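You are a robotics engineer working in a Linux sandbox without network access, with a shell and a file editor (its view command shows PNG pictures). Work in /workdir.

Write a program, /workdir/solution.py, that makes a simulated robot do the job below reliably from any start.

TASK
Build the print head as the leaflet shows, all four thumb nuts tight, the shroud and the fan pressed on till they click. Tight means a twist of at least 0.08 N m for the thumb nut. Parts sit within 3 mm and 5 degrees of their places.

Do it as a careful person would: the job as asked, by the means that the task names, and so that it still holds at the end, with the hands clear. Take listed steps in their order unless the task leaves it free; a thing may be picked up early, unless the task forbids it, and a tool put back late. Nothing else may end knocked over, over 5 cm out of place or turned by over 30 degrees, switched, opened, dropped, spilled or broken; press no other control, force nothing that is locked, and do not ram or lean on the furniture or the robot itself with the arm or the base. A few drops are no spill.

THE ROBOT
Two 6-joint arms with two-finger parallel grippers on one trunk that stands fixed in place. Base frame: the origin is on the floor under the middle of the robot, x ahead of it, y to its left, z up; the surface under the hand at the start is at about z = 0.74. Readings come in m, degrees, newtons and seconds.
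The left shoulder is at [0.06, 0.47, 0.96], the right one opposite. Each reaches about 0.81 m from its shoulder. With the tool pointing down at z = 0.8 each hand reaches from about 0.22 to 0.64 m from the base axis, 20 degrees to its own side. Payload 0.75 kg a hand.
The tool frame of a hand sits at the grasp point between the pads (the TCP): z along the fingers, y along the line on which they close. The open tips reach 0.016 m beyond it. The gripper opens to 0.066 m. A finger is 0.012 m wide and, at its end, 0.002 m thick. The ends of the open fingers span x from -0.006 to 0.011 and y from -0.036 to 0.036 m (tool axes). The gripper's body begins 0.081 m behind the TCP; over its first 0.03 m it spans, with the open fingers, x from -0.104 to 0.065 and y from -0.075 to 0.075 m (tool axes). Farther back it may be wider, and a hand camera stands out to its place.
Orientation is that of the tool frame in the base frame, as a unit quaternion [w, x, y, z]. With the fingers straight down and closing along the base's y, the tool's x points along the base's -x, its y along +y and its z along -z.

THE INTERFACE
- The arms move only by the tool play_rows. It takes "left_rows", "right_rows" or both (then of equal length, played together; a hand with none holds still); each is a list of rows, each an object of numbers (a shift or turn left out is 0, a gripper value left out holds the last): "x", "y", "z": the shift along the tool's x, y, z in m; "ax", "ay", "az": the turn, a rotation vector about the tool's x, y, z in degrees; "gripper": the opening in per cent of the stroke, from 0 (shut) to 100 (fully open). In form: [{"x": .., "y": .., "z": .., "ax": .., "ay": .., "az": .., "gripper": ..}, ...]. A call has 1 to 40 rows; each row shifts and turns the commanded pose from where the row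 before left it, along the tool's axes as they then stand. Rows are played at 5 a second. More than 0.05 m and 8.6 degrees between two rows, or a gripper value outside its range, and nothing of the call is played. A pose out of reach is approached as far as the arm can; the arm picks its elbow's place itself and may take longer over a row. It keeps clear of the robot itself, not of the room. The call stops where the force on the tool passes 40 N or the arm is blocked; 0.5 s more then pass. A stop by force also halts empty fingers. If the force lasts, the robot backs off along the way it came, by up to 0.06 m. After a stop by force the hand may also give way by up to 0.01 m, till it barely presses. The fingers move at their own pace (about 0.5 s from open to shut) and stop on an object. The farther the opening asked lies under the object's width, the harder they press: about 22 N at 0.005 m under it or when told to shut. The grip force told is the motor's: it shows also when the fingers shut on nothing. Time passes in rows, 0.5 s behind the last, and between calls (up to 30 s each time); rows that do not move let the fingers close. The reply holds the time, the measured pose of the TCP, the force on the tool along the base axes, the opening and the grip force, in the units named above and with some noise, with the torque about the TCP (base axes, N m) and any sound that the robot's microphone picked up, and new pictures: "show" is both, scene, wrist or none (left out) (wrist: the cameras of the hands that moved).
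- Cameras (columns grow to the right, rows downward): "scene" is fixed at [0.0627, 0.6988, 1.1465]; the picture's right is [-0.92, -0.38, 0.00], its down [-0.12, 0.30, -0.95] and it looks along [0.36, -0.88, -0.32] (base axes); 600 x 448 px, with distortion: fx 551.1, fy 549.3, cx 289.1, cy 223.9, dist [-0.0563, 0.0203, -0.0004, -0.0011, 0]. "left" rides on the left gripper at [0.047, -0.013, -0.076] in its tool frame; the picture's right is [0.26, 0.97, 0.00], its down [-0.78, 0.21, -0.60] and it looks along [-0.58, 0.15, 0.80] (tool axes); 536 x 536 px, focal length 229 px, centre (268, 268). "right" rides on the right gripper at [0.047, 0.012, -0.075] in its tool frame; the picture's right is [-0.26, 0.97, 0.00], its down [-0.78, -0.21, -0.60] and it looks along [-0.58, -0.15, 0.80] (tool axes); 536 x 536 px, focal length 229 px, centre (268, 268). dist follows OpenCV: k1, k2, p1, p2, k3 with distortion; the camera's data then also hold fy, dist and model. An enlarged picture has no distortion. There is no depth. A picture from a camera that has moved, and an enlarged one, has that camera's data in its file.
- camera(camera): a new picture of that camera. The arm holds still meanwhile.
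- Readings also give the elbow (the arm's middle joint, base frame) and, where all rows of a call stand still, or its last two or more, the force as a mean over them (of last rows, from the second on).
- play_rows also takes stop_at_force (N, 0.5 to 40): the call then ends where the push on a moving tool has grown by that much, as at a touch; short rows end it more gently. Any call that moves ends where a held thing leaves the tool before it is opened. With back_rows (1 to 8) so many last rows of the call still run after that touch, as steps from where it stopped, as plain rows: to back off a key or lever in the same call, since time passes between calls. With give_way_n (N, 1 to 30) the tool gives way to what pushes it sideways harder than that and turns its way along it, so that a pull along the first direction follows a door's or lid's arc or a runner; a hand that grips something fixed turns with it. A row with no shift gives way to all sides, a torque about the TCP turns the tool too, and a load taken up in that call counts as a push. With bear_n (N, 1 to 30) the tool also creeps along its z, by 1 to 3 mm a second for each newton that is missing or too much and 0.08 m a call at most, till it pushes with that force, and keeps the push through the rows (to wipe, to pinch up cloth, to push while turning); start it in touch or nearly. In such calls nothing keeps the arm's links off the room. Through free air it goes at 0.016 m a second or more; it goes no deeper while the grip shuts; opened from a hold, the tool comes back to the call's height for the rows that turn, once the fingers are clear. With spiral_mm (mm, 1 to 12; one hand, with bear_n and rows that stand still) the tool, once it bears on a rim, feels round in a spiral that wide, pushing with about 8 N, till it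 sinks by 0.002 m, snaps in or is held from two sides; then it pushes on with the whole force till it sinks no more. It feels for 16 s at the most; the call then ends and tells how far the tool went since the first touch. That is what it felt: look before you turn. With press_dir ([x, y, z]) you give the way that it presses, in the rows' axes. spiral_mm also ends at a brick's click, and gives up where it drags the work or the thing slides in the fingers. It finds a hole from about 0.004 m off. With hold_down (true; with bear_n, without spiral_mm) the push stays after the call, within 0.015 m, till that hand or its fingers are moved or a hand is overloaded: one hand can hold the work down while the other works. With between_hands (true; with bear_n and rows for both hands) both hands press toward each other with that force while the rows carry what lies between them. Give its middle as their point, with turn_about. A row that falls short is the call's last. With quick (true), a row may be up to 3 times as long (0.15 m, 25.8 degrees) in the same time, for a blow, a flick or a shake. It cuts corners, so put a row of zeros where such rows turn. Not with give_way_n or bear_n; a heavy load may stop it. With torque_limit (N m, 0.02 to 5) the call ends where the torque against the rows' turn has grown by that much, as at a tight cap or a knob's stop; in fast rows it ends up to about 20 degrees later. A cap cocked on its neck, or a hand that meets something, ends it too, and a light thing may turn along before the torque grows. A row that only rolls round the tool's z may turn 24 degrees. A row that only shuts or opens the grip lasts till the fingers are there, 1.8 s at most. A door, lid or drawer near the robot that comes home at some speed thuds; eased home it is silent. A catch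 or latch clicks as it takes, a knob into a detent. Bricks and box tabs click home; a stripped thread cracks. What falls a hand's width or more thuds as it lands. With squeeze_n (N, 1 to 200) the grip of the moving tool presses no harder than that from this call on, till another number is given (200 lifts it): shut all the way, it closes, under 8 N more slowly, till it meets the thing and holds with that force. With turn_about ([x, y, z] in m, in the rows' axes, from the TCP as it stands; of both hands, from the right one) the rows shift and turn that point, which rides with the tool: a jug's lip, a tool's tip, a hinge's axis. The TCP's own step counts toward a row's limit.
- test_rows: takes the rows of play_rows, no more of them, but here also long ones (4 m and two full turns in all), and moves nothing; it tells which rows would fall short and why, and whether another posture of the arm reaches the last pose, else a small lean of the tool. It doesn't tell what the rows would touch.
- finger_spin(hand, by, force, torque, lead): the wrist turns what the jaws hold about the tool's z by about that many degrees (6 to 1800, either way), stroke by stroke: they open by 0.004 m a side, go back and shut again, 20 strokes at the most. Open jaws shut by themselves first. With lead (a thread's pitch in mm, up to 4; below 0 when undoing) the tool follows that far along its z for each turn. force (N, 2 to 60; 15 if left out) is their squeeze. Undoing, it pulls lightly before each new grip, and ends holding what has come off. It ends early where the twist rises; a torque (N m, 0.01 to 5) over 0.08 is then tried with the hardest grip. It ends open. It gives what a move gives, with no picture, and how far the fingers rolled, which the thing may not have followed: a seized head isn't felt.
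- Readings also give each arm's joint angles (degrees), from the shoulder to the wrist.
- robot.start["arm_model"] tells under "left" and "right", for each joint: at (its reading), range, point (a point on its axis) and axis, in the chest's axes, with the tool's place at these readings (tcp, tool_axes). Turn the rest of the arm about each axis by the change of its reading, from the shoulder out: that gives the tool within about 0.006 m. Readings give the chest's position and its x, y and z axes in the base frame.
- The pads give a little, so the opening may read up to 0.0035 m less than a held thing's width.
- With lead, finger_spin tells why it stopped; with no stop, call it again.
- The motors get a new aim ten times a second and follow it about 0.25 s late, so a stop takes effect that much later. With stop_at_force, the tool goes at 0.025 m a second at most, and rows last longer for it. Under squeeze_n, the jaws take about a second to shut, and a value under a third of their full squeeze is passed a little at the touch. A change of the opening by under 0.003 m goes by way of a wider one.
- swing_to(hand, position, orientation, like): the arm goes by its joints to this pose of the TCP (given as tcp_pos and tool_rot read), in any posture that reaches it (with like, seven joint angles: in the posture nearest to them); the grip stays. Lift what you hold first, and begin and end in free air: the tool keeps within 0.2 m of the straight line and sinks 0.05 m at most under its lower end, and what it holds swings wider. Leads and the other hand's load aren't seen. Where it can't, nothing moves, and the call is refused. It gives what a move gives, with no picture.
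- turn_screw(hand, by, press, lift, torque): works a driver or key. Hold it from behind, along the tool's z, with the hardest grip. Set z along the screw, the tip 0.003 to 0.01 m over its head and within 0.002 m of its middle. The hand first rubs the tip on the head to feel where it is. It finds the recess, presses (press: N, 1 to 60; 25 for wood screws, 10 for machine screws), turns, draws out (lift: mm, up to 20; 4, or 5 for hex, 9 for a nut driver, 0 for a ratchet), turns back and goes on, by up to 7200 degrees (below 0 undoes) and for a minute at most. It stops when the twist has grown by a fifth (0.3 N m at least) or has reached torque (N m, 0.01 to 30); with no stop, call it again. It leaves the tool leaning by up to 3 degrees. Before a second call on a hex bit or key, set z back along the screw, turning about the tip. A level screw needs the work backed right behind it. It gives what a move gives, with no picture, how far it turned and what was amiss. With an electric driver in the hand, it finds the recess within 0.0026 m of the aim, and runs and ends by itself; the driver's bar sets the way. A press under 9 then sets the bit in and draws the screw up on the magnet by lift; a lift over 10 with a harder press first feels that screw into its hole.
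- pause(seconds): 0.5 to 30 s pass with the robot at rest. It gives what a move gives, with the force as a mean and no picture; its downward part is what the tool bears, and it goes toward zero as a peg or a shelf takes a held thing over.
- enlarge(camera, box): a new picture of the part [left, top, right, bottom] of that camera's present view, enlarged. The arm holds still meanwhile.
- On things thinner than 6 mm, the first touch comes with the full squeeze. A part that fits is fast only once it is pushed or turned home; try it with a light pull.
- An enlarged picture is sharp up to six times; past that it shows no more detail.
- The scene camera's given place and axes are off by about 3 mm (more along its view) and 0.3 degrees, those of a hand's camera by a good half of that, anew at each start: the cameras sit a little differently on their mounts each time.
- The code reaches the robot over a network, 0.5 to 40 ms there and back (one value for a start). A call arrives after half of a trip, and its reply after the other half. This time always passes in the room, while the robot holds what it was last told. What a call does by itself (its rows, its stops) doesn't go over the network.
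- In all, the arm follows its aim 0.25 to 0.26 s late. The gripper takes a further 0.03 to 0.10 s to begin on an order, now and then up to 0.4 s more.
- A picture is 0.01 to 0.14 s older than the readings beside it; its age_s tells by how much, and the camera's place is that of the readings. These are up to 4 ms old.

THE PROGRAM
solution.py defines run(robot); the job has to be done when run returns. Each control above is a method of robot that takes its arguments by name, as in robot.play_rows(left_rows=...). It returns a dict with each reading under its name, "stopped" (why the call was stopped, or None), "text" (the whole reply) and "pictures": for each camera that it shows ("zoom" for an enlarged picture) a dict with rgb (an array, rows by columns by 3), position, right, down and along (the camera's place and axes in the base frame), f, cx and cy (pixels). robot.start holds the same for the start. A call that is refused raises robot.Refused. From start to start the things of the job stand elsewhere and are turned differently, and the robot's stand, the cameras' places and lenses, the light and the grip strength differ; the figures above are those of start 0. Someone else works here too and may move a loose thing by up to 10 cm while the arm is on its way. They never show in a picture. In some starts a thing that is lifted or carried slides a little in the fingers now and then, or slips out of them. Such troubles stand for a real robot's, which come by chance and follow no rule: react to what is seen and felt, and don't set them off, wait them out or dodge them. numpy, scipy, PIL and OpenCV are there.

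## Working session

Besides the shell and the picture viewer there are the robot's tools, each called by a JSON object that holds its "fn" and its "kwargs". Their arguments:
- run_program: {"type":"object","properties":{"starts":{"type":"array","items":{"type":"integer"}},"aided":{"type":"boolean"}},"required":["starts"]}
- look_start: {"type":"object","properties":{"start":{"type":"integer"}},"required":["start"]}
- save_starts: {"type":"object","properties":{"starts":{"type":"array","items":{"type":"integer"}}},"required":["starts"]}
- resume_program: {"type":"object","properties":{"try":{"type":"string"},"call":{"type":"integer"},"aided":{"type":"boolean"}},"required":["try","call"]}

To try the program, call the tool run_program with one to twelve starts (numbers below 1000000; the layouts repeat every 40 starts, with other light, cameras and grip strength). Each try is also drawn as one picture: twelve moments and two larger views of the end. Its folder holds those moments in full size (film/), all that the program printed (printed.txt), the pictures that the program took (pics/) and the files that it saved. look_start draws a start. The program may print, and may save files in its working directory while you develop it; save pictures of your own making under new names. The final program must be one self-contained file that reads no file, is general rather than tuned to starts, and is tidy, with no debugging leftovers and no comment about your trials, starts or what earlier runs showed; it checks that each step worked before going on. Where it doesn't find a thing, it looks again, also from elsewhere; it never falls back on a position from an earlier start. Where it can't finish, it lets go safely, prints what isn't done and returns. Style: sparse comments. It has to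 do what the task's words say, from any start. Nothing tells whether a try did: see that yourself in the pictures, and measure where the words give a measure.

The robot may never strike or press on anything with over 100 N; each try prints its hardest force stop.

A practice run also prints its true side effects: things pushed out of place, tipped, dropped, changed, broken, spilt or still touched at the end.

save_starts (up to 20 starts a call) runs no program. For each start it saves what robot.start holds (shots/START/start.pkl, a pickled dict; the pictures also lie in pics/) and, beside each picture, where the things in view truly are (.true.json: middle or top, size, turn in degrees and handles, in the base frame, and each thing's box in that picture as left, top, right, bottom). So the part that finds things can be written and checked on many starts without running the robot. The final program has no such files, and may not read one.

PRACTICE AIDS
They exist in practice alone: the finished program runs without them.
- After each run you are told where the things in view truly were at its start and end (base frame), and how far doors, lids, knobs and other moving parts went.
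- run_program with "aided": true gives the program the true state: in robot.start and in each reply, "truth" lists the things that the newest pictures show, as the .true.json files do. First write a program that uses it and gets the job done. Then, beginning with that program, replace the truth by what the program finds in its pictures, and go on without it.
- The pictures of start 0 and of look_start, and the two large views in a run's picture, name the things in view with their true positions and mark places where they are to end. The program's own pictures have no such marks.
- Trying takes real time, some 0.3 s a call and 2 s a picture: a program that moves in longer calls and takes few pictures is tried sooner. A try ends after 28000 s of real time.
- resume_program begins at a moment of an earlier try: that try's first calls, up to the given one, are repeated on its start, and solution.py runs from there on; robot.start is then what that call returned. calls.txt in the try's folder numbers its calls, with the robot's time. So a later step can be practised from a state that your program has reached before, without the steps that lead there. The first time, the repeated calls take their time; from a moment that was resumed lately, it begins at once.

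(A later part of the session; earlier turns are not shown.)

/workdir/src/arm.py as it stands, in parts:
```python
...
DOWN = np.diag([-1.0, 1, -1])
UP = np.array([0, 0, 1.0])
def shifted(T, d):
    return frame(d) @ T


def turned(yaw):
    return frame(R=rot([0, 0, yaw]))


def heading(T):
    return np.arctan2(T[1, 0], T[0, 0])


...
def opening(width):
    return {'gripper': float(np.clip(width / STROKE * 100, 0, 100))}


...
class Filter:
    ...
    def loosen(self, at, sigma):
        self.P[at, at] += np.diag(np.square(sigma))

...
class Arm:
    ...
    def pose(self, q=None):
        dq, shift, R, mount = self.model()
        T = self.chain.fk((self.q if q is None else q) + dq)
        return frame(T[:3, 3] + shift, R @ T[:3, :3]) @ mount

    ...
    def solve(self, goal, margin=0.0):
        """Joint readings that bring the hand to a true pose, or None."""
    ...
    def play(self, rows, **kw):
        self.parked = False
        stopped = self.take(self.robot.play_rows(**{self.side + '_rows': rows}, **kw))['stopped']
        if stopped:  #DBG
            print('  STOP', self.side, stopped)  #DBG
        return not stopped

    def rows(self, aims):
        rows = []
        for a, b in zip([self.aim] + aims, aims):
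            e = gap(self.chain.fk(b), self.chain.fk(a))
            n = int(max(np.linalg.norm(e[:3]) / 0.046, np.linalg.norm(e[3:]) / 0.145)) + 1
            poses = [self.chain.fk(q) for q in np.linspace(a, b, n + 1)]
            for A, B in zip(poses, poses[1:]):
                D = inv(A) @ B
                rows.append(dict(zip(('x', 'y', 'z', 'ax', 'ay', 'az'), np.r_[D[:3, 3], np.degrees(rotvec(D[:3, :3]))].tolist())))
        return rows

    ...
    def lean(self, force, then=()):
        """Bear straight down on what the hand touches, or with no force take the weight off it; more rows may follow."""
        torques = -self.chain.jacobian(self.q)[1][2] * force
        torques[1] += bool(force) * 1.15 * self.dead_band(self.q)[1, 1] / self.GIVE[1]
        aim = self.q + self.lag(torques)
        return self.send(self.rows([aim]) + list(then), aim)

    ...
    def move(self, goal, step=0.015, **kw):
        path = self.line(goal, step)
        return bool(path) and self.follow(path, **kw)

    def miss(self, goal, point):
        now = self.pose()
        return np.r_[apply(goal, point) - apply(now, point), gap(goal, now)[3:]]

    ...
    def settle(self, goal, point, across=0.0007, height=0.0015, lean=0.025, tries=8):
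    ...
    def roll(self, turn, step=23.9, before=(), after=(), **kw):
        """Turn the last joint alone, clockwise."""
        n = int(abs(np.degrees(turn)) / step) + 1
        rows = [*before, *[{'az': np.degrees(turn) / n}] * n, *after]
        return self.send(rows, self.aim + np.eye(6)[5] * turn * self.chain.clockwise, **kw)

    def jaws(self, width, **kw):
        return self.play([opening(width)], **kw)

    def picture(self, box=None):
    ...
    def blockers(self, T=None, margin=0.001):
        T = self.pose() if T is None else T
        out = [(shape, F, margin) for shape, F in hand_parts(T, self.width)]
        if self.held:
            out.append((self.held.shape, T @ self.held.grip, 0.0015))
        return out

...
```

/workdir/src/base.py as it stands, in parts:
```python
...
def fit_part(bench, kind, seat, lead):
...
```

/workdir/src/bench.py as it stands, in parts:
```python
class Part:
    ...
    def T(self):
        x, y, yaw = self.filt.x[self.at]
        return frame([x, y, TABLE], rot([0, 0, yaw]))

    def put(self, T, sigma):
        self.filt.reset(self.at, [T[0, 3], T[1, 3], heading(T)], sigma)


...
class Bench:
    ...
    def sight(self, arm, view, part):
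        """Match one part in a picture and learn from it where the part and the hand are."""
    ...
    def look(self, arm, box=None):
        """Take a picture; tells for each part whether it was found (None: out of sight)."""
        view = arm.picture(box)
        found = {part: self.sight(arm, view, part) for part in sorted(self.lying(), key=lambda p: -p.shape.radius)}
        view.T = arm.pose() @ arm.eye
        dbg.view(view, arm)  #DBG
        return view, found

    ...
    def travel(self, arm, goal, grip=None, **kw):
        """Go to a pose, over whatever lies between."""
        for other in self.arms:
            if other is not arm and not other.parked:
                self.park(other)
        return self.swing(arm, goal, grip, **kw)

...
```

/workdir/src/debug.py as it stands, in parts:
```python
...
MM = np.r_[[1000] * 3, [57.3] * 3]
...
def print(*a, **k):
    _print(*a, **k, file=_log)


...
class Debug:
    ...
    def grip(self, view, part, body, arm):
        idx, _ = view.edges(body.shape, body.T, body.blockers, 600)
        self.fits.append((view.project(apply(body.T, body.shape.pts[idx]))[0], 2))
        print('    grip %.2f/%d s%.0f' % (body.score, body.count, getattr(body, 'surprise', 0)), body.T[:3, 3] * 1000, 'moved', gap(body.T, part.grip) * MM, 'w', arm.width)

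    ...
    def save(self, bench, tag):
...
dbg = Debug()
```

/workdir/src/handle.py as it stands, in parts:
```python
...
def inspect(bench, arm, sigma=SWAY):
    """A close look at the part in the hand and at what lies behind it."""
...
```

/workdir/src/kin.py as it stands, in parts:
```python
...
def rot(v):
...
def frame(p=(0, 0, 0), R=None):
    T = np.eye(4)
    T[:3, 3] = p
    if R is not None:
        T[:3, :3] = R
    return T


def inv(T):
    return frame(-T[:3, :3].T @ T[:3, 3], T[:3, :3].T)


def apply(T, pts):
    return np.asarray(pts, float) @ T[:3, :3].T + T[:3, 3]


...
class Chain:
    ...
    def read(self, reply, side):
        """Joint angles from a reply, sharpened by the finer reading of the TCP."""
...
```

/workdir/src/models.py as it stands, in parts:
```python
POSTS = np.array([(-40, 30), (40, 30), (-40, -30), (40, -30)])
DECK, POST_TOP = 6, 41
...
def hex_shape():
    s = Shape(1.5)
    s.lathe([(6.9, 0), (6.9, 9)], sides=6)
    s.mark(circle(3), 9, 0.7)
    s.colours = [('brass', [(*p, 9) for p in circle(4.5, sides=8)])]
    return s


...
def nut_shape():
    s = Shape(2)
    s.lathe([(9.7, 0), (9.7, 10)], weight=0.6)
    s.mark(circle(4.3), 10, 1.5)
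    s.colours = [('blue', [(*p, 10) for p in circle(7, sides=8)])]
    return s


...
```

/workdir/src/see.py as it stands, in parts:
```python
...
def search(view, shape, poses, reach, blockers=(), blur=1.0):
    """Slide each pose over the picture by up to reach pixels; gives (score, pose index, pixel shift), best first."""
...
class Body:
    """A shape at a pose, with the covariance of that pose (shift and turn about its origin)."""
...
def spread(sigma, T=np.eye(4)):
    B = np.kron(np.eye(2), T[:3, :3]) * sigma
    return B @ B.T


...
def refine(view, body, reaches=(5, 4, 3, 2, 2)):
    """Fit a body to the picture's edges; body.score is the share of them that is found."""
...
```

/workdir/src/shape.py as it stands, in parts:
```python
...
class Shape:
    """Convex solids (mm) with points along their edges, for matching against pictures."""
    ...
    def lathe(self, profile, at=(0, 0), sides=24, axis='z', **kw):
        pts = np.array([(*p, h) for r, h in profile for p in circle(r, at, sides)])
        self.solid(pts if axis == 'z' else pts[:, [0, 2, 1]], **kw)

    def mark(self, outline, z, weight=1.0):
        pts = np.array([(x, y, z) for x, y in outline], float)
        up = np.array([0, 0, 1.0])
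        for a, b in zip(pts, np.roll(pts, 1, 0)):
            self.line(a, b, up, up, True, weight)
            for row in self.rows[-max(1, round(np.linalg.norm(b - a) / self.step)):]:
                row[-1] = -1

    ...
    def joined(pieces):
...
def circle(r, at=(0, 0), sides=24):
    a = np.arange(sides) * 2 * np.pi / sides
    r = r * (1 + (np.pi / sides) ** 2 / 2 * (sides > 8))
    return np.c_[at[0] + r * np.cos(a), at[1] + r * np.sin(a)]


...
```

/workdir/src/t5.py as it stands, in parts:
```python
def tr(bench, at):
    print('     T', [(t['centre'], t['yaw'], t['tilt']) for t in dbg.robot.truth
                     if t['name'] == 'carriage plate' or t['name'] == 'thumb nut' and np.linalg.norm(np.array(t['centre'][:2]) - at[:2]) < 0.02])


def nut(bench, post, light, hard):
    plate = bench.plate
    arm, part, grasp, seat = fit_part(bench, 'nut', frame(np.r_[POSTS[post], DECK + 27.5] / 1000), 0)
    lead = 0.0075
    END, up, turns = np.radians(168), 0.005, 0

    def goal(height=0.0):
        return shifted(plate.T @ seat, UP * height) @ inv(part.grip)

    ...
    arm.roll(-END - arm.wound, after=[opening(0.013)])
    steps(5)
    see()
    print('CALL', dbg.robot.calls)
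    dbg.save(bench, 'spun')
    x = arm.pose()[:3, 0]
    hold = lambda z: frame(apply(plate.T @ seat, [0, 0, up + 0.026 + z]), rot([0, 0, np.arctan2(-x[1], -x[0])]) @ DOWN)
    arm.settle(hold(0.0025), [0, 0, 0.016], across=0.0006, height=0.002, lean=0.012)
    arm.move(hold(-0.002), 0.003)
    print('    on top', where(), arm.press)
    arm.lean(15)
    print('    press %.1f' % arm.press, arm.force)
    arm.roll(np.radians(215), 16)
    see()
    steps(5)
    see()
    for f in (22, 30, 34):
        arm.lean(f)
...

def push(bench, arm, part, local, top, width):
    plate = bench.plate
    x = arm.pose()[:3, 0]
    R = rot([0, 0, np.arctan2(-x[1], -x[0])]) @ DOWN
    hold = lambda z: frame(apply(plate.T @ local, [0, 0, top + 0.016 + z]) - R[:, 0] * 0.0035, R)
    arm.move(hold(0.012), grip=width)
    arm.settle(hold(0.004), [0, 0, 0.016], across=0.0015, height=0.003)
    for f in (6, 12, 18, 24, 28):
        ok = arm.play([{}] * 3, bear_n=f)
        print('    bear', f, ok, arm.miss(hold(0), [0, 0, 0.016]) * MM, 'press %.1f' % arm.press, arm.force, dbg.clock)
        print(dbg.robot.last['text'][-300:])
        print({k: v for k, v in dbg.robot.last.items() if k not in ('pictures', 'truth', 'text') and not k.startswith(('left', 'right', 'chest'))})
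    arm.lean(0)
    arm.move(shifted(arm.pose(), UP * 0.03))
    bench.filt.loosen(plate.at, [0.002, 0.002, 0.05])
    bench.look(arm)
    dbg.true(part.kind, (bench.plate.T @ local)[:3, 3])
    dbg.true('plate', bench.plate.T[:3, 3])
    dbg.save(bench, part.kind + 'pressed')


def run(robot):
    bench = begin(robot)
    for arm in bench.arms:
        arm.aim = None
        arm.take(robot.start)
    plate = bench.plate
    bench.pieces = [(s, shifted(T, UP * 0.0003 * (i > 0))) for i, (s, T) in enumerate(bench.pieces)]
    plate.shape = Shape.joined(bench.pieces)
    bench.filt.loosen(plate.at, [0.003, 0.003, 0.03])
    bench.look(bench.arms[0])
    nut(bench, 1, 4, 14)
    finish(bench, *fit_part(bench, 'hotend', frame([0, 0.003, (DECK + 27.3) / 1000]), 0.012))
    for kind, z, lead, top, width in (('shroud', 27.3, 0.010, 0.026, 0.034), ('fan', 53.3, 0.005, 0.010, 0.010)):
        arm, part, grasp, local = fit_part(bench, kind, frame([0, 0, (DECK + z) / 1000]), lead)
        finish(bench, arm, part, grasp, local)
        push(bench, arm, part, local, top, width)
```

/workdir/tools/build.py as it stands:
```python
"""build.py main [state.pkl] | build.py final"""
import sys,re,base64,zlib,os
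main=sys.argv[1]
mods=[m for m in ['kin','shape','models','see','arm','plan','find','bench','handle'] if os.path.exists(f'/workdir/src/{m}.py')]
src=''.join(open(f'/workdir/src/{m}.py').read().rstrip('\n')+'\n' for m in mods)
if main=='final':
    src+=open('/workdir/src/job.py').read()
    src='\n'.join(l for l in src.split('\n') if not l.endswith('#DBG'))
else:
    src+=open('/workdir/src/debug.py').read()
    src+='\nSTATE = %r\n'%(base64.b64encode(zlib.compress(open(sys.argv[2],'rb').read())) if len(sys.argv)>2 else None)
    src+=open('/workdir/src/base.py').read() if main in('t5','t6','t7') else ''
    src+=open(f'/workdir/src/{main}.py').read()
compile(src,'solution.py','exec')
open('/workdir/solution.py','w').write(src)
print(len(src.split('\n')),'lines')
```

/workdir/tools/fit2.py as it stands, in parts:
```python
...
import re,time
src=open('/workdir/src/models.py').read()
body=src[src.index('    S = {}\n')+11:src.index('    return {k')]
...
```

```bash
cd /workdir; python3 - <<'EOF'
import re
p='src/models.py'; s=open(p).read()
s=s.replace("s.lathe([(9.7, 0), (9.7, 10)], weight=0.6)\n    s.mark(circle(4.3), 10, 1.5)","s.lathe([(9.62, 0), (9.62, 10)], weight=0.6)\n    s.mark(circle(4.255), 10, 1.5)")
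s=s.replace("s.lathe([(6.9, 0), (6.9, 9)], sides=6)\n    s.mark(circle(3), 9, 0.7)","s.lathe([(6.79, 0), (6.79, 9)], sides=6)\n    s.mark(circle(2.95), 9, 0.7)")
open(p,'w').write(s)
p='src/t5.py'; s=open(p).read()
i=s.index('def nut('); j=s.index('def push(')
s=s[:i]+'''def comes_along(bench, arm):
    plate = bench.plate
    hung = inv(arm.pose()) @ plate.T
    z = arm.pose()[2, 3]
    arm.move(shifted(arm.pose(), UP * 0.008))
    view = arm.picture()
    scores = [refine(view, Body(plate.shape, T, spread([0.0012] * 3 + [0.02] * 3), arm.blockers())).score for T in (arm.pose() @ hung, plate.T)]
    print('    pull', scores, (arm.pose()[2, 3] - z) * 1000)
    dbg.view(view, arm)
    return scores[0] > scores[1]


def nut(bench, post, light, hard):
    plate = bench.plate
    arm, part, grasp, seat = fit_part(bench, 'nut', frame(np.r_[POSTS[post], DECK + 27.5] / 1000), 0)
    lead = 0.0075
    END, up, turns = np.radians(168), 0.005, 0

    def goal(height=0.0):
        return shifted(plate.T @ seat, UP * height) @ inv(part.grip)

    q = arm.solve(goal(lead + 0.014))
    seat = seat @ turned(q[5] * arm.chain.clockwise + np.radians(160))
    bench.travel(arm, goal(lead + 0.014))
    for attempt in range(8):
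        bench.look(arm)
        inspect(bench, arm)
        arm.settle(goal(lead + 0.0035), part.grip[:3, 3], across=0.0012, height=0.002)
        bench.look(arm)
        if not arm.settle(goal(lead + 0.003), part.grip[:3, 3], across=0.0006, height=0.0022):
            continue
        arm.move(goal(lead - 0.005), 0.003)
        arm.lean(light)
        bench.filt.loosen(plate.at, [0.001, 0.001, 0.015])
        inspect(bench, arm)
        e = arm.miss(goal(), part.grip[:3, 3])
        print('    in', e * MM, 'press %.1f' % arm.press, arm.force)
        q0 = arm.wound
        if np.hypot(*e[:2]) < 0.0016:
            arm.roll(END - arm.wound)
            bench.filt.loosen(plate.at, [0.001, 0.001, 0.015])
            bench.look(arm)
        rest = arm.pose()
        if comes_along(bench, arm):
            turns += (arm.wound - q0) / 2 / np.pi
            arm.move(rest)
            arm.lean(light)
            break
        arm.move(goal(lead + 0.008))
    bench.parts.remove(part)
    arm.held = None

    def where():
        return apply(inv(arm.pose()) @ plate.T @ seat, [0, 0, up]) * 1000

    def see():
        bench.filt.loosen(plate.at, [0.002, 0.002, 0.05])
        bench.look(arm)
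        tr(bench, (plate.T @ seat)[:3, 3])
        print('    where', where(), arm.width)

    def steps(n):
        out = []
        for i in range(n):
            arm.roll(np.radians(3))
            out.append(arm.twist)
        print('    twist', np.array(out), '%.3f' % np.mean(out[1:]), 'press %.1f' % arm.press, arm.force, arm.width)

    def hold(z, x=0.0005):
        v = arm.pose()[:3, 0]
        return frame(apply(plate.T @ seat, [0, 0, up + z]), rot([0, 0, np.arctan2(-v[1], -v[0])]) @ DOWN) @ frame([-x, 0, -0.016])

    tip = np.array([0, 0, 0.016])
    while True:
        up = max(0.005 - 0.0008 * turns, 0)
        plate.shape = Shape.joined(bench.pieces + [(part.shape, shifted(seat, UP * up))])
        arm.lean(0, [opening(0.027)])
        if turns > 4.4:
            break
        arm.roll(-END - arm.wound)
        see()
        arm.settle(hold(0.0045), tip, across=0.0013, height=0.002, tries=4)
        arm.jaws(0)
        if arm.width < 0.015:
            print('EMPTY')
            return
        q0 = arm.wound
        arm.lean(light)
        p0 = arm.press
        arm.roll(END - arm.wound)
        turns += (arm.wound - q0) / 2 / np.pi
        print('  stroke', 'turns %.2f' % turns, 'twist %.3f' % arm.twist, 'press %.1f %.1f' % (p0, arm.press), 'w', arm.width, 'z %.1f' % (arm.pose()[2, 3] * 1000), 'clock', dbg.clock)
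    print('CALL', dbg.robot.calls)
    dbg.save(bench, 'spun')
    for stroke in range(2):
        arm.move(hold(0.015), still=0)
        arm.roll(-END - arm.wound, after=[opening(0.013)])
        steps(4)
        see()
        arm.settle(hold(0.0125, 0), tip, across=0.0007, height=0.002, lean=0.012)
        arm.move(hold(0.008, 0), 0.003)
        print('    on top', where(), arm.press)
        arm.lean(15)
        print('    press %.1f' % arm.press, arm.force)
        arm.roll(np.radians(200 if stroke else 300))
        up = max(up - 0.0007, 0)
        plate.shape = Shape.joined(bench.pieces + [(part.shape, shifted(seat, UP * up))])
        see()
        steps(4)
        see()
        if not stroke:
            arm.lean(0)
    for f in (22, 28, 34):
        arm.lean(f)
        arm.lean(f + (f - arm.press) / 2)
        arm.roll(np.radians(20))
        steps(4)
        see()
    arm.lean(0)
    bench.pieces.append((part.shape, seat))
    plate.shape = Shape.joined(bench.pieces)
    bench.filt.loosen(plate.at, [0.002, 0.002, 0.05])
    arm.move(shifted(arm.pose(), UP * 0.025))
    if not bench.look(arm)[1][plate]:
        raise RuntimeError('plate lost')
    tr(bench, (plate.T @ seat)[:3, 3])
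    dbg.save(bench, 'nut')


'''+s[j:]
s=s.replace("""    bench.pieces = [(s, shifted(T, UP * 0.0003 * (i > 0))) for i, (s, T) in enumerate(bench.pieces)]""","""    bench.pieces = [(s, shifted(T, UP * 0.0003 * (i > 0))) for i, (s, T) in enumerate(bench.pieces)]""")
s=s.replace("""        ok = arm.play([{}] * 3, bear_n=f)
""","""        ok = arm.lean(f, [{}])
""").replace("""    for f in (6, 12, 18, 24, 28):""","""    arm.move(hold(-0.002), 0.003)
    for f in (6, 10, 14, 18, 23, 28):""").replace("""        print(dbg.robot.last['text'][-300:])
""","")
open(p,'w').write(s)
EOF
grep -n "sound" -r runs/*/printed.txt | head; python3 tools/build.py t5 runs/015_start0/state_317_mount.pkl
```

```text
1657 lines
```

{"fn": "resume_program", "kwargs": {"try": "015_start0", "call": 317, "aided": true}}

```text
start 0: the program crashed; ended at 449 s after 24 calls; force stops 0; side effects: ph nut2 is still touched; picture: runs/025_start0/film.png
truly, at the start (base frame, m): carriage plate middle [0.445, -0.043, 0.76], turned -86.0 degrees; round spacer middle [0.537, -0.117, 0.744], turned 172.0 degrees; carriage wheel middle [0.318, -0.034, 0.745], turned -101.0 degrees; round spacer middle [0.305, 0.084, 0.744], turned -10.0 degrees; carriage wheel middle [0.33, 0.032, 0.745], turned 40.0 degrees; hex spacer middle [0.445, 0.201, 0.744], turned -169.0 degrees; carriage wheel middle [0.573, -0.312, 0.745], turned 93.0 degrees; hex spacer middle [0.364, -0.03, 0.744], turned -70.0 degrees; carriage wheel middle [0.499, -0.299, 0.745], turned 24.0 degrees; hot end mount middle [0.551, 0.09, 0.753], turned -101.0 degrees; hot end middle [0.369, 0.099, 0.751], turned -56.0 degrees; thumb nut middle [0.571, -0.043, 0.745], turned 142.0 degrees; thumb nut middle [0.605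, -0.195, 0.745], turned 30.0 degrees; thumb nut middle [0.362, -0.221, 0.745], turned 172.0 degrees; thumb nut middle [0.414, -0.201, 0.745], turned -3.0 degrees; fan shroud middle [0.499, -0.192, 0.755], turned 91.0 degrees
truly, at the end (base frame, m): carriage plate middle [0.283, -0.02, 0.764], turned -86.0 degrees; carriage wheel middle [0.316, -0.058, 0.768], turned 125.0 degrees; round spacer middle [0.311, 0.021, 0.751], turned 81.0 degrees; carriage wheel middle [0.311, 0.022, 0.76], turned 155.0 degrees; hex spacer middle [0.256, -0.063, 0.759], turned 124.0 degrees; carriage wheel middle [0.256, -0.062, 0.768], turned -101.0 degrees; hex spacer middle [0.251, 0.017, 0.751], turned -11.0 degrees; carriage wheel middle [0.25, 0.017, 0.761], turned 112.0 degrees; hot end mount middle [0.283, -0.018, 0.782], turned -86.0 degrees; hot end middle [0.369, 0.099, 0.751], turned -56.0 degrees; thumb nut middle [0.571, -0.043, 0.745], turned 142.0 degrees; thumb nut middle [0.605, -0.195, 0.745], turned 30.0 degrees; thumb nut middle [0.316, -0.056, 0.791], turned 29.0 degrees; thumb nut middle [0.414, -0.201, 0.745], turned -3.0 degrees; fan shroud middle [0.499, -0.192, 0.755], turned 91.0 degrees; hot end fan middle [0.338, -0.149, 0.745], turned 70.0 degrees
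Traceback (most recent call last):
  File "solution.py", line 1651, in run
    nut(bench, 1, 4, 14)
    ~~~^^^^^^^^^^^^^^^^^
  File "solution.py", line 1539, in nut
    arm.move(goal(lead + 0.008))
    ~~~~~~~~^^^^^^^^^^^^^^^^^^^^
  File "solution.py", line 772, in move
    return bool(path) and self.follow(path, **kw)
                          ~~~~~~~~~~~^^^^^^^^^^^^
  File "solution.py", line 751, in follow
    done = self.send(rows + [{}] * still, aims[-1], **kw)
  File "solution.py", line 735, in send
    if not self.play(rows[i:i + 40], **kw):
           ~~~~~~~~~^^^^^^^^^^^^^^^^^^^^^^
  File "solution.py", line 716, in play
    stopped = self.take(self.robot.play_rows(**{self.side + '_rows': rows}, **kw))['stopped']
                        ~~~~~~~~~~~~~~~~~~~~^^^^^^^^^^^^^^^^^^^^^^^^^^^^^^^^^^^^^
  File "solution.py", line 1292, in call
    r = getattr(self.robot, name)(**kw)
Refused: row 1 steps farther than a row can; nothing moved
```

```bash
cd /workdir; cat runs/025_start0/log.txt | grep -v settle | cut -c1-200
```

```text
   pic 501 (call 1, 0 s) plate 0.75/400 s3 [0.3, -3.9, 0.5]; hotend 0.72/110 s0 [0.1, 0.0, -0.1]; fan 0.89/219 s1 [0.1, -0.3, -0.0]; nut 0.90/70 s0 [0.3, -0.9, -0.7]; nut 0.90/64 s0 [0.4, -0.7, -0.5] 
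== nut [ 0.36 -0.22] right cost 1.9 tilt 0 plan 0.2 s
   pic 502 (call 4, 427 s) shroud 0.72/248 s1 [0.8, 0.5, -0.1]; fan 0.96/94 s0 [-0.3, 0.2, 0.3]; nut 0.69/70 s2 [0.8, -0.4, -0.3]; nut 0.68/53 s0 [0.3, 0.0, -0.0]; nut 0.93/68 s0 [0.3, 0.1, -0.3] +1/1
   pic 503 (call 7, 430 s) shroud 0.75/205 s0 [0.2, 0.2, 0.0]; fan 0.95/39 s0 [0.0, 0.1, 0.1]; nut 0.74/70 s1 [1.0, 0.2, -0.4]; nut 0.67/25 s0 [0.3, -0.0, -0.2]; nut 0.95/68 s0 [0.2, 0.0, -0.1] +1/1
    TRUE nut [0.362, -0.221, 0.745] yaw 172.0 tilt 0 [0.74, 0.75] mine [ 362.5 -221.5  740. ]
    closed 0.0187 [ 1.01  0.13  2.    0.08 -0.16 -0.2 ]
   pic 504 (call 12, 440 s) plate 0.69/400 s1 [0.4, -0.0, 0.0]; fan 0.89/58 s0 [0.0, 0.0, 0.0] +0/0
    grip 0.82/62 s1 [-0.68 -0.26 17.8 ] moved [-0.28 -0.24  0.31  0.13 -0.66  0.21] w 0.0184
   pic 505 (call 13, 440 s) plate 0.80/99 s3 [0.2, -0.1, -0.0] +0/0
   pic 506 (call 16, 442 s) plate 0.71/400 s1 [-0.3, -0.3, 0.1]; fan 0.88/32 s0 [-0.2, 0.0, -0.1] +0/0
    grip 0.78/62 s0 [-0.95 -0.23 17.58] moved [-0.27  0.03 -0.21  0.14 -0.85 -0.02] w 0.0184
   pic 507 (call 19, 444 s) plate 0.84/86 s3 [1.2, 0.6, -0.2] +0/0
    in [ 0.77  0.3  -4.47  0.35 -0.44  0.34] press 3.0 [ 0.4 -1.4  5.8]
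   pic 508 (call 21, 448 s) plate 0.68/400 s6 [0.8, -0.7, -0.2] +0/0
    pull [0.28484537210892286, 0.3542942535148455] 7.922277868559036
   pic 509 (call 23, 449 s)  +0/0
```

```bash
cd /workdir; python3 - <<'EOF'
p='src/arm.py'; s=open(p).read()
s=s.replace("n = int(max(np.linalg.norm(e[:3]) / 0.046, np.linalg.norm(e[3:]) / 0.145)) + 1\n            poses","n = int(max(np.linalg.norm(e[:3]) / 0.046, np.linalg.norm(e[3:]) / 0.145, np.abs(b - a).max() / 0.145)) + 1\n            poses")
open(p,'w').write(s)
p='src/t5.py'; s=open(p).read()
i=s.index('def comes_along('); j=s.index('def nut(')
s=s[:i]+'''def comes_along(bench, arm):
    plate = bench.plate
    scores = []
    for lift in (0, 0.007):
        if lift:
            arm.move(shifted(arm.pose(), UP * lift))
        view = arm.picture()
        scores.append(refine(view, Body(plate.shape, plate.T, spread([0.0012] * 3 + [0.005] * 3), arm.blockers())).score)
        dbg.view(view, arm)
    print('    pull', scores)
    return scores[1] < 0.75 * scores[0]


'''+s[j:]
s=s.replace("""            bench.look(arm)
        rest = arm.pose()
        if comes_along(bench, arm):
            turns += (arm.wound - q0) / 2 / np.pi
            arm.move(rest)
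            arm.lean(light)
            break
        arm.move(goal(lead + 0.008))
""","""            bench.look(arm)
            inspect(bench, arm)
            e = arm.miss(goal(), part.grip[:3, 3])
            print('    turned', e * MM, 'press %.1f' % arm.press, arm.force)
        turns, rest = (arm.wound - q0) / 2 / np.pi, arm.pose()
        if np.hypot(*e[:2]) < 0.0014 and -e[2] < 0.0047:
            break
        if comes_along(bench, arm):
            arm.move(rest)
            arm.lean(light)
            break
        arm.roll(q0 - arm.wound)
""")
open(p,'w').write(s)
EOF
python3 tools/build.py t5 runs/015_start0/state_317_mount.pkl
```

```text
1662 lines
```

{"fn": "resume_program", "kwargs": {"try": "015_start0", "call": 317, "aided": true}}

```text
start 0: the program crashed; ended at 549 s after 117 calls; force stops 0; side effects: none; picture: runs/026_start0/film.png
truly, at the start (base frame, m): carriage plate middle [0.445, -0.043, 0.76], turned -86.0 degrees; round spacer middle [0.537, -0.117, 0.744], turned 172.0 degrees; carriage wheel middle [0.318, -0.034, 0.745], turned -101.0 degrees; round spacer middle [0.305, 0.084, 0.744], turned -10.0 degrees; carriage wheel middle [0.33, 0.032, 0.745], turned 40.0 degrees; hex spacer middle [0.445, 0.201, 0.744], turned -169.0 degrees; carriage wheel middle [0.573, -0.312, 0.745], turned 93.0 degrees; hex spacer middle [0.364, -0.03, 0.744], turned -70.0 degrees; carriage wheel middle [0.499, -0.299, 0.745], turned 24.0 degrees; hot end mount middle [0.551, 0.09, 0.753], turned -101.0 degrees; hot end middle [0.369, 0.099, 0.751], turned -56.0 degrees; thumb nut middle [0.571, -0.043, 0.745], turned 142.0 degrees; thumb nut middle [0.605, -0.195, 0.745], turned 30.0 degrees; thumb nut middle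 [0.362, -0.221, 0.745], turned 172.0 degrees; thumb nut middle [0.414, -0.201, 0.745], turned -3.0 degrees; fan shroud middle [0.499, -0.192, 0.755], turned 91.0 degrees
truly, at the end (base frame, m): carriage plate middle [0.294, -0.013, 0.76], turned -102.0 degrees; carriage wheel middle [0.315, -0.059, 0.76], turned 109.0 degrees; round spacer middle [0.331, 0.02, 0.75], turned 64.0 degrees; carriage wheel middle [0.331, 0.019, 0.76], turned 138.0 degrees; hex spacer middle [0.256, -0.047, 0.75], turned 113.0 degrees; carriage wheel middle [0.256, -0.047, 0.76], turned -117.0 degrees; hex spacer middle [0.273, 0.032, 0.75], turned -28.0 degrees; carriage wheel middle [0.273, 0.032, 0.76], turned 94.0 degrees; hot end mount middle [0.294, -0.014, 0.778], turned -102.0 degrees; hot end middle [0.369, 0.099, 0.751], turned -56.0 degrees; thumb nut middle [0.571, -0.043, 0.745], turned 142.0 degrees; thumb nut middle [0.605, -0.195, 0.745], turned 30.0 degrees; thumb nut middle [0.315, -0.059, 0.779], turned -23.0 degrees; thumb nut middle [0.414, -0.201, 0.745], turned -3.0 degrees; fan shroud middle [0.499, -0.192, 0.755], turned 91.0 degrees; hot end fan middle [0.338, -0.149, 0.745], turned 70.0 degrees
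Traceback (most recent call last):
  File "solution.py", line 1656, in run
    nut(bench, 1, 4, 14)
    ~~~^^^^^^^^^^^^^^^^^
  File "solution.py", line 1620, in nut
    raise RuntimeError('plate lost')
RuntimeError: plate lost
```

```bash
cd /workdir; cat runs/026_start0/log.txt | grep -v settle | cut -c1-170
```

```text
   pic 501 (call 1, 0 s) plate 0.75/400 s3 [0.3, -3.9, 0.5]; hotend 0.72/110 s0 [0.1, 0.0, -0.1]; fan 0.89/219 s1 [0.1, -0.3, -0.0]; nut 0.89/70 s0 [0.4, -1.1, -0.9]; nut
== nut [ 0.36 -0.22] right cost 1.9 tilt 0 plan 0.2 s
   pic 502 (call 4, 427 s) shroud 0.74/248 s1 [0.9, 0.3, -0.1]; fan 0.96/96 s0 [-0.2, 0.2, 0.2]; nut 0.64/70 s2 [1.3, -0.2, -0.7]; nut 0.63/51 s0 [0.8, -0.1, -0.3]; nut 0
   pic 503 (call 6, 429 s) shroud 0.75/208 s0 [0.3, 0.0, -0.2]; fan 0.95/50 s0 [-0.2, 0.0, 0.2]; nut 0.54/70 s1 [1.3, 0.3, -0.7]; nut 0.77/28 s0 [0.3, -0.1, -0.1]; nut 0.
    TRUE nut [0.363, -0.221, 0.745] yaw 172.0 tilt 0 [0.74, 0.75] mine [ 362.5 -221.5  740. ]
    closed 0.0184 [-1.2  -0.51  0.16 -0.15  0.33  0.13]
   pic 504 (call 11, 438 s) plate 0.69/400 s1 [0.2, -0.2, -0.1]; fan 0.91/79 s0 [0.2, 0.0, -0.1] +0/0
    grip 0.82/59 s1 [ 0.97 -0.22 19.61] moved [-0.85 -0.24  0.26  0.1  -0.87  0.1 ] w 0.0184
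   pic 505 (call 12, 438 s) plate 0.75/95 s2 [-0.0, -0.1, -0.1] +0/0
   pic 506 (call 14, 440 s) plate 0.70/400 s1 [0.2, -0.0, 0.1]; fan 0.88/46 s0 [-0.1, -0.1, 0.0] +0/0
    grip 0.82/59 s0 [ 0.8  -0.22 19.6 ] moved [-0.17  0.   -0.    0.02 -0.9  -0.01] w 0.0184
   pic 507 (call 20, 445 s) plate 0.82/91 s2 [0.8, 0.5, 0.1] +0/0
    in [ 0.93  0.49 -4.35  0.23 -0.59  0.41] press 6.3 [ 0.3 -1.2  9.1]
   pic 508 (call 22, 448 s) plate 0.71/400 s13 [1.4, -0.5, 0.2] +0/0
    grip 0.79/62 s0 [ 0.67 -0.24 19.16] moved [-0.13 -0.02 -0.45  0.16  0.44  0.01] w 0.0187
   pic 509 (call 23, 448 s) plate 0.67/57 s1 [0.2, -0.0, 0.1] +0/0
    turned [  0.58   1.21  -3.14   0.57  -0.19 -34.58] press 5.3 [-0.7 -0.4  8.1]
   pic 510 (call 26, 454 s) plate 0.70/400 s1 [-0.1, -0.2, 0.0] +0/0
     T [([0.283, -0.016, 0.76], -88.0, 0), ([0.315, -0.055, 0.783], 27.0, 0)]
    where [ 1.28  0.02 18.25] 0.0265
  stroke turns 1.84 twist 0.048 press 5.0 6.2 w 0.018 z 797.6 clock 461.0
   pic 511 (call 34, 466 s) plate 0.68/400 s0 [-0.4, -0.6, 0.0] +0/0
     T [([0.284, -0.017, 0.76], -89.0, 0), ([0.315, -0.056, 0.782], 51.0, 0)]
    where [ 0.8  -0.61 21.77] 0.0272
  stroke turns 2.77 twist 0.020 press 4.6 2.0 w 0.0184 z 797.8 clock 470.9
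   pic 512 (call 40, 476 s) plate 0.74/400 s1 [0.8, -0.3, -0.3] +0/0
     T [([0.284, -0.017, 0.76], -89.0, 0), ([0.315, -0.057, 0.781], 78.0, 0)]
    where [-0.58 -0.2  22.3 ] 0.0275
  stroke turns 3.70 twist 0.011 press 9.6 2.8 w 0.0184 z 797.1 clock 480.9
   pic 513 (call 46, 486 s) plate 0.73/400 s0 [0.8, -0.7, -0.1] +0/0
     T [([0.285, -0.018, 0.76], -90.0, 0), ([0.315, -0.057, 0.781], 103.0, 0)]
    where [-1.17  0.88 22.29] 0.0272
  stroke turns 4.63 twist 0.064 press 8.7 3.7 w 0.0184 z 796.4 clock 491.9
CALL 51
    twist [ 0.02  0.06 -0.05  0.07] 0.025 press -5.1 [ 0.2  1.  -2.1] 0.0133
   pic 514 (call 58, 501 s) plate 0.73/400 s0 [0.3, -0.7, -0.2]; fan 0.91/87 s0 [-0.4, 0.1, -0.2] +0/0
     T [([0.285, -0.019, 0.76], -91.0, 0), ([0.314, -0.059, 0.78], 128.0, 0)]
    where [-0.54  1.98 35.4 ] 0.0133
    on top [-0.34  0.47 25.45] 3.758519250986911
    press 10.6 [-1.9 -2.8 13.2]
   pic 515 (call 64, 508 s) plate 0.77/400 s1 [0.7, 0.4, 0.2]; fan 0.85/30 s0 [-0.1, -0.1, 0.0] +0/0
     T [([0.285, -0.018, 0.76], -91.0, 0), ([0.315, -0.059, 0.779], -171.0, 0)]
    where [-0.29  0.76 25.43] 0.0136
    twist [-0.02  0.02  0.02  0.05] 0.033 press 10.3 [-0.9 -2.5 13. ] 0.0136
   pic 516 (call 69, 512 s) plate 0.74/400 s0 [-0.1, -0.2, 0.0] +0/0
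     T [([0.285, -0.018, 0.76], -91.0, 0), ([0.315, -0.059, 0.779], 177.0, 0)]
    where [-0.35  0.78 25.32] 0.0136
    twist [0.03 0.02 0.03 0.  ] 0.016 press -5.3 [ 0.   1.4 -2.3] 0.0133
   pic 517 (call 77, 520 s) plate 0.74/400 s0 [-0.3, 0.1, -0.1]; fan 0.90/83 s0 [0.0, -0.3, -0.1] +0/0
     T [([0.285, -0.018, 0.76], -91.0, 0), ([0.315, -0.059, 0.779], 177.0, 0)]
    where [-1.   -2.22 35.93] 0.0133
    on top [ 0.39 -0.66 25.44] 5.418966653831189
    press 13.3 [ 3.3  6.4 16.7]
   pic 518 (call 85, 528 s) plate 0.78/400 s1 [0.9, -0.2, 0.3]; fan 0.87/203 s0 [-0.1, 0.0, -0.1]; nut 0.65/70 s1 [1.2, -1.0, -0.4] +0/0
     T [([0.286, -0.018, 0.76], -91.0, 0), ([0.315, -0.059, 0.779], -7.0, 0)]
    where [ 0.48 -0.32 25.58] 0.0133
    twist [0.08 0.12 0.07 0.12] 0.106 press 11.3 [ 0.5  1.7 14.3] 0.0136
   pic 519 (call 90, 531 s) plate 0.77/400 s0 [0.1, 0.1, 0.2]; hotend 0.78/23 s1 [-0.7, -0.1, -0.1]; fan 0.91/120 s1 [0.5, 0.1, -0.3] +0/0
     T [([0.286, -0.018, 0.76], -92.0, 0), ([0.315, -0.059, 0.779], -7.0, 0)]
    where [ 0.62  0.01 25.58] 0.0136
    twist [0.09 0.08 0.13 0.13] 0.112 press 19.6 [-0.2  1.3 22.5] 0.0133
   pic 520 (call 98, 536 s) !plate 0.24/400 s0 [0.2, -0.1, 0.3]; shroud 0.74/201 s1 [0.4, -0.7, -0.7] +0/0
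     T [([0.292, -0.015, 0.76], -99.0, 0), ([0.315, -0.059, 0.779], -20.0, 0)]
    where [-0.3   0.16 25.69] 0.0133
    twist [0.15 0.13 0.13 0.16] 0.138 press 24.1 [-2.9 -1.3 26.8] 0.0126
   pic 521 (call 106, 542 s) !plate 0.29/399 s1 [0.7, 0.6, 0.5]; fan 0.92/122 s0 [0.2, -0.0, -0.3] +0/0
     T [([0.293, -0.014, 0.76], -101.0, 0), ([0.315, -0.059, 0.779], -22.0, 0)]
    where [-3.39  1.04 25.6 ] 0.0126
    twist [0.09 0.06 0.13 0.1 ] 0.098 press 30.6 [-1.5  0.6 33.4] 0.0133
   pic 522 (call 114, 547 s) !plate 0.20/400 s0 [1.0, 0.1, 0.0] +0/0
     T [([0.294, -0.013, 0.761], -102.0, 1), ([0.315, -0.059, 0.779], -23.0, 1)]
    where [-5.19  2.96 25.31] 0.0133
   pic 523 (call 117, 549 s) !plate 0.27/400 s0 [0.6, 0.8, 0.4] +0/0
```

```bash
cd /workdir; grep -v -E 'settle|pic ' runs/021_start0/log.txt | cut -c1-170 | tail -48; echo; grep -v -E 'settle|pic ' runs/019_start0/log.txt | cut -c1-170 | tail -30
```

```text
== nut [ 0.36 -0.22] right cost 1.9 tilt 0 plan 0.3 s
    TRUE nut [0.362, -0.221, 0.745] yaw 172.0 tilt 0 [0.74, 0.75] mine [ 362.5 -221.5  740. ]
    closed 0.0184 [-0.7  -0.75  0.   -0.11  0.08  0.02]
    grip 0.82/57 s3 [ 0.5  -0.34 20.5 ] moved [-1.03 -0.34  1.    0.03 -0.5   0.16] w 0.0184
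    in [-0.27  1.69 -3.54 -0.05  0.1   0.15] press 3.7 [1.27 1.4  6.67]
  stroke 0 turns 0.91 twist -0.006 press 5.6 4.1 w 0.0187 z 796.8 clock 457.5
     T [([0.284, -0.018, 0.76], -88.0, 0), ([0.315, -0.057, 0.783], 24.0, 0)]
    where [ 0.78 -1.01 19.39] 0.0235
  stroke 1 turns 1.84 twist -0.052 press 3.5 2.6 w 0.018 z 796.4 clock 469.9
     T [([0.285, -0.019, 0.76], -89.0, 0), ([0.316, -0.059, 0.782], 49.0, 0)]
    where [ 0.47 -0.63 20.3 ] 0.0241
  stroke 2 turns 2.77 twist -0.021 press 2.0 0.6 w 0.0184 z 796.4 clock 481.0
     T [([0.285, -0.02, 0.76], -89.0, 0), ([0.315, -0.06, 0.781], 74.0, 0)]
    where [ 0.55 -0.16 20.06] 0.0245
  stroke 3 turns 3.70 twist -0.022 press 6.5 3.6 w 0.0184 z 795.4 clock 491.4
     T [([0.285, -0.02, 0.76], -90.0, 0), ([0.315, -0.06, 0.781], 100.0, 0)]
    where [ 1.35  0.26 20.  ] 0.0241
  stroke 4 turns 4.63 twist 0.043 press 6.0 3.4 w 0.0184 z 794.2 clock 502.8
     T [([0.285, -0.021, 0.76], -91.0, 0), ([0.314, -0.061, 0.78], 127.0, 0)]
    where [ 0.72 -0.28 19.87] 0.0241
  stroke 5 turns 5.56 twist 0.090 press 8.5 5.6 w 0.0184 z 792.7 clock 518.6
     T [([0.285, -0.022, 0.76], -92.0, 0), ([0.314, -0.063, 0.779], 149.0, 0)]
    where [ 1.33 -0.53 18.43] 0.0245
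  STOP right stopped in row 20 (right hand): the torque grew by the amount asked; the commanded pose is now the measured one
  stroke 6 turns 6.23 twist -0.083 press 8.4 -1.1 w 0.0184 z 789.6 clock 533.0
     T [([0.343, -0.026, 0.76], -167.0, 0), ([0.311, -0.064, 0.779], -78.0, 0)]
    tighten q 74.1 twist 0.194 press 5.0 0.0184 z 790.0 [-0.09 -0.41  7.88]
    tighten q 78.2 twist 0.167 press 3.9 0.0184 z 789.8 [-2.51 -3.24  6.53]
    tighten q 82.3 twist 0.202 press 4.3 0.0184 z 789.6 [-2.66 -3.94  6.85]
     T [([0.345, -0.028, 0.76], -170.0, 0), ([0.31, -0.064, 0.779], -83.0, 0)]
    where [-0.33  2.21 16.09]
    tighten q 86.0 twist 0.129 press 11.4 0.0184 z 789.3 [-1.89 -3.09 14.09]
    tighten q 89.8 twist 0.227 press 11.6 0.0184 z 789.2 [-2.19 -4.01 14.24]
    tighten q 94.0 twist 0.206 press 12.7 0.0184 z 789.2 [-2.54 -3.95 15.26]
     T [([0.345, -0.028, 0.76], -170.0, 0), ([0.31, -0.064, 0.779], -91.0, 0)]
    where [-0.54  2.78 15.47]
     T [([0.347, -0.026, 0.76], -171.0, 0), ([0.312, -0.062, 0.779], -91.0, 0)]

     T thumb nut [0.316, -0.044, 0.779] 66.0 0 {'foot_top_z': [0.774, 0.784]}
    off [ 0.41  1.23  3.32 -0.34  0.27 -0.16]
    press 5.0
  stroke 10 rolled 287 total 9.65 twist -0.044 press -2.4 w 0.018 stopped in row 30 (right hand): the torque grew by the amount asked; the commanded pose is now the measu
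     T carriage plate [0.308, -0.096, 0.76] 48.0 0 {'foot_top_z': [0.74, 0.78]}
     T thumb nut [0.313, -0.046, 0.779] 139.0 0 {'foot_top_z': [0.774, 0.784]}
    tighten q 130.0 twist 0.124 press 7.0 0.018 z 788.6 None
    tighten q 133.9 twist 0.143 press 7.1 0.018 z 788.6 None
    tighten q 137.7 twist 0.179 press 7.8 0.018 z 788.7 None
     T carriage plate [0.301, -0.094, 0.76] 38.0 0 {'foot_top_z': [0.74, 0.78]}
     T thumb nut [0.314, -0.046, 0.779] 129.0 0 {'foot_top_z': [0.774, 0.784]}
    tighten q 141.9 twist 0.133 press 7.5 0.018 z 788.6 None
    tighten q 145.9 twist 0.109 press 6.1 0.018 z 788.6 None
    tighten q 149.7 twist 0.124 press 6.6 0.018 z 788.6 None
     T carriage plate [0.292, -0.09, 0.76] 26.0 0 {'foot_top_z': [0.74, 0.78]}
     T thumb nut [0.315, -0.046, 0.779] 117.0 0 {'foot_top_z': [0.774, 0.784]}
    tighten q 153.8 twist 0.133 press 6.9 0.018 z 788.7 None
    tighten q 157.7 twist 0.163 press 7.2 0.018 z 788.7 None
    tighten q 161.7 twist 0.143 press 7.0 0.018 z 788.7 None
     T carriage plate [0.285, -0.085, 0.76] 14.0 0 {'foot_top_z': [0.74, 0.78]}
     T thumb nut [0.316, -0.046, 0.779] 105.0 0 {'foot_top_z': [0.774, 0.784]}
    tighten q 165.8 twist 0.160 press 7.0 0.018 z 788.7 None
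    tighten q 169.7 twist 0.142 press 6.8 0.018 z 788.7 None
    tighten q 173.8 twist 0.144 press 6.8 0.018 z 788.7 None
     T carriage plate [0.278, -0.078, 0.76] 2.0 0 {'foot_top_z': [0.74, 0.78]}
     T thumb nut [0.317, -0.046, 0.779] 93.0 0 {'foot_top_z': [0.774, 0.784]}
    tighten q 174.8 twist 0.199 press 9.1 0.018 z 788.6 None
    tighten q 174.9 twist 0.163 press 6.2 0.018 z 788.4 None
     T carriage plate [0.276, -0.075, 0.76] 2.0 0 {'foot_top_z': [0.74, 0.78]}
     T thumb nut [0.314, -0.044, 0.779] 93.0 0 {'foot_top_z': [0.774, 0.784]}
```

```bash
cd /workdir; python3 - <<'EOF'
p='src/t5.py'; s=open(p).read()
s=s.replace("""        bench.filt.loosen(plate.at, [0.002, 0.002, 0.05])
        bench.look(arm)
        tr(bench, (plate.T @ seat)[:3, 3])
        print('    where', where(), arm.width)
""","""        view = arm.picture()
        pivot = frame((plate.T @ seat)[:3, 3])
        poses = [pivot @ turned(a) @ inv(pivot) @ plate.T for a in np.radians(np.arange(-40, 5, 2))]
        score, k, _ = search(view, plate.shape, poses, 5, arm.blockers())[0]
        plate.put(poses[k], [0.002, 0.002, 0.03])
        bench.sight(arm, view, plate)
        dbg.view(view, arm)
        tr(bench, (plate.T @ seat)[:3, 3])
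        print('    where', where(), arm.width, 'yaw %.1f' % np.degrees(heading(plate.T)))
""")
i=s.index("        arm.lean(15)"); j=s.index("    bench.pieces.append((part.shape, seat))")
s=s[:i]+'''        arm.lean(9)
        print('    press %.1f' % arm.press, arm.force)
        arm.roll(np.radians(220 if stroke else 300))
        up = max(up - 0.0007, 0)
        plate.shape = Shape.joined(bench.pieces + [(part.shape, shifted(seat, UP * up))])
        see()
        steps(4)
        arm.lean(0)
    for f, limits in ((12, (0.04, 0.06, 0.08, 0.1)), (17, (0.08, 0.1, 0.12)), (22, (0.08, 0.1, 0.12, 0.15)), (27, (0.12, 0.15, 0.18))):
        arm.move(hold(0.014, 0), still=0)
        v = plate.T[:3, 3] - (plate.T @ seat)[:3, 3]
        x = arm.pose()[:3, 0]
        w = arm.wound + np.arctan2(x[1], x[0]) - np.arctan2(v[1], v[0]) - 0.3
        w = np.clip((w + np.pi) % (2 * np.pi) - np.pi, -END, END - 1)
        arm.roll(w - arm.wound)
        see()
        arm.settle(hold(0.0125, 0), tip, across=0.0007, height=0.002, lean=0.012)
        arm.move(hold(0.008, 0), 0.003)
        for limit in limits:
            arm.lean(f, [{}])
            p0, q0 = arm.press, arm.wound
            free = arm.roll(np.radians(15), 2, torque_limit=limit)
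            print('  TRIAL f', f, 'press %.1f' % p0, 'limit', limit, 'free' if free else 'FIRED', 'rolled %.1f' % np.degrees(arm.wound - q0), 'twist %.3f' % arm.twist, arm.force)
            see()
            arm.lean(0)
'''+s[j:]
open(p,'w').write(s)
EOF
python3 tools/build.py t5 runs/015_start0/state_317_mount.pkl
```

```text
1675 lines
```

{"fn": "resume_program", "kwargs": {"try": "015_start0", "call": 317, "aided": true}}

```text
start 0: the program ran to its end; ended at 759 s after 294 calls; force stops 0; side effects: none; picture: runs/027_start0/film.png
truly, at the start (base frame, m): carriage plate middle [0.445, -0.043, 0.76], turned -86.0 degrees; round spacer middle [0.537, -0.117, 0.744], turned 172.0 degrees; carriage wheel middle [0.318, -0.034, 0.745], turned -101.0 degrees; round spacer middle [0.305, 0.084, 0.744], turned -10.0 degrees; carriage wheel middle [0.33, 0.032, 0.745], turned 40.0 degrees; hex spacer middle [0.445, 0.201, 0.744], turned -169.0 degrees; carriage wheel middle [0.573, -0.312, 0.745], turned 93.0 degrees; hex spacer middle [0.364, -0.03, 0.744], turned -70.0 degrees; carriage wheel middle [0.499, -0.299, 0.745], turned 24.0 degrees; hot end mount middle [0.551, 0.09, 0.753], turned -101.0 degrees; hot end middle [0.369, 0.099, 0.751], turned -56.0 degrees; thumb nut middle [0.571, -0.043, 0.745], turned 142.0 degrees; thumb nut middle [0.605, -0.195, 0.745], turned 30.0 degrees; thumb nut middle [0.362, -0.221, 0.745], turned 172.0 degrees; thumb nut middle [0.414, -0.201, 0.745], turned -3.0 degrees; fan shroud middle [0.499, -0.192, 0.755], turned 91.0 degrees
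truly, at the end (base frame, m): carriage plate middle [0.294, -0.007, 0.76], turned -101.0 degrees; carriage wheel middle [0.316, -0.052, 0.76], turned 112.0 degrees; round spacer middle [0.331, 0.026, 0.75], turned 64.0 degrees; carriage wheel middle [0.331, 0.026, 0.76], turned 139.0 degrees; hex spacer middle [0.257, -0.041, 0.75], turned 109.0 degrees; carriage wheel middle [0.257, -0.041, 0.76], turned -116.0 degrees; hex spacer middle [0.272, 0.037, 0.75], turned -26.0 degrees; carriage wheel middle [0.272, 0.037, 0.76], turned 97.0 degrees; hot end mount middle [0.293, -0.007, 0.778], turned -101.0 degrees; hot end middle [0.295, -0.008, 0.784], turned -101.0 degrees; thumb nut middle [0.571, -0.043, 0.745], turned 142.0 degrees; thumb nut middle [0.605, -0.195, 0.745], turned 30.0 degrees; thumb nut middle [0.316, -0.052, 0.779], turned -22.0 degrees; thumb nut middle [0.414, -0.201, 0.745], turned -3.0 degrees; fan shroud middle [0.293, -0.007, 0.789], turned 79.0 degrees; hot end fan middle [0.293, -0.007, 0.804], turned 79.0 degrees
```

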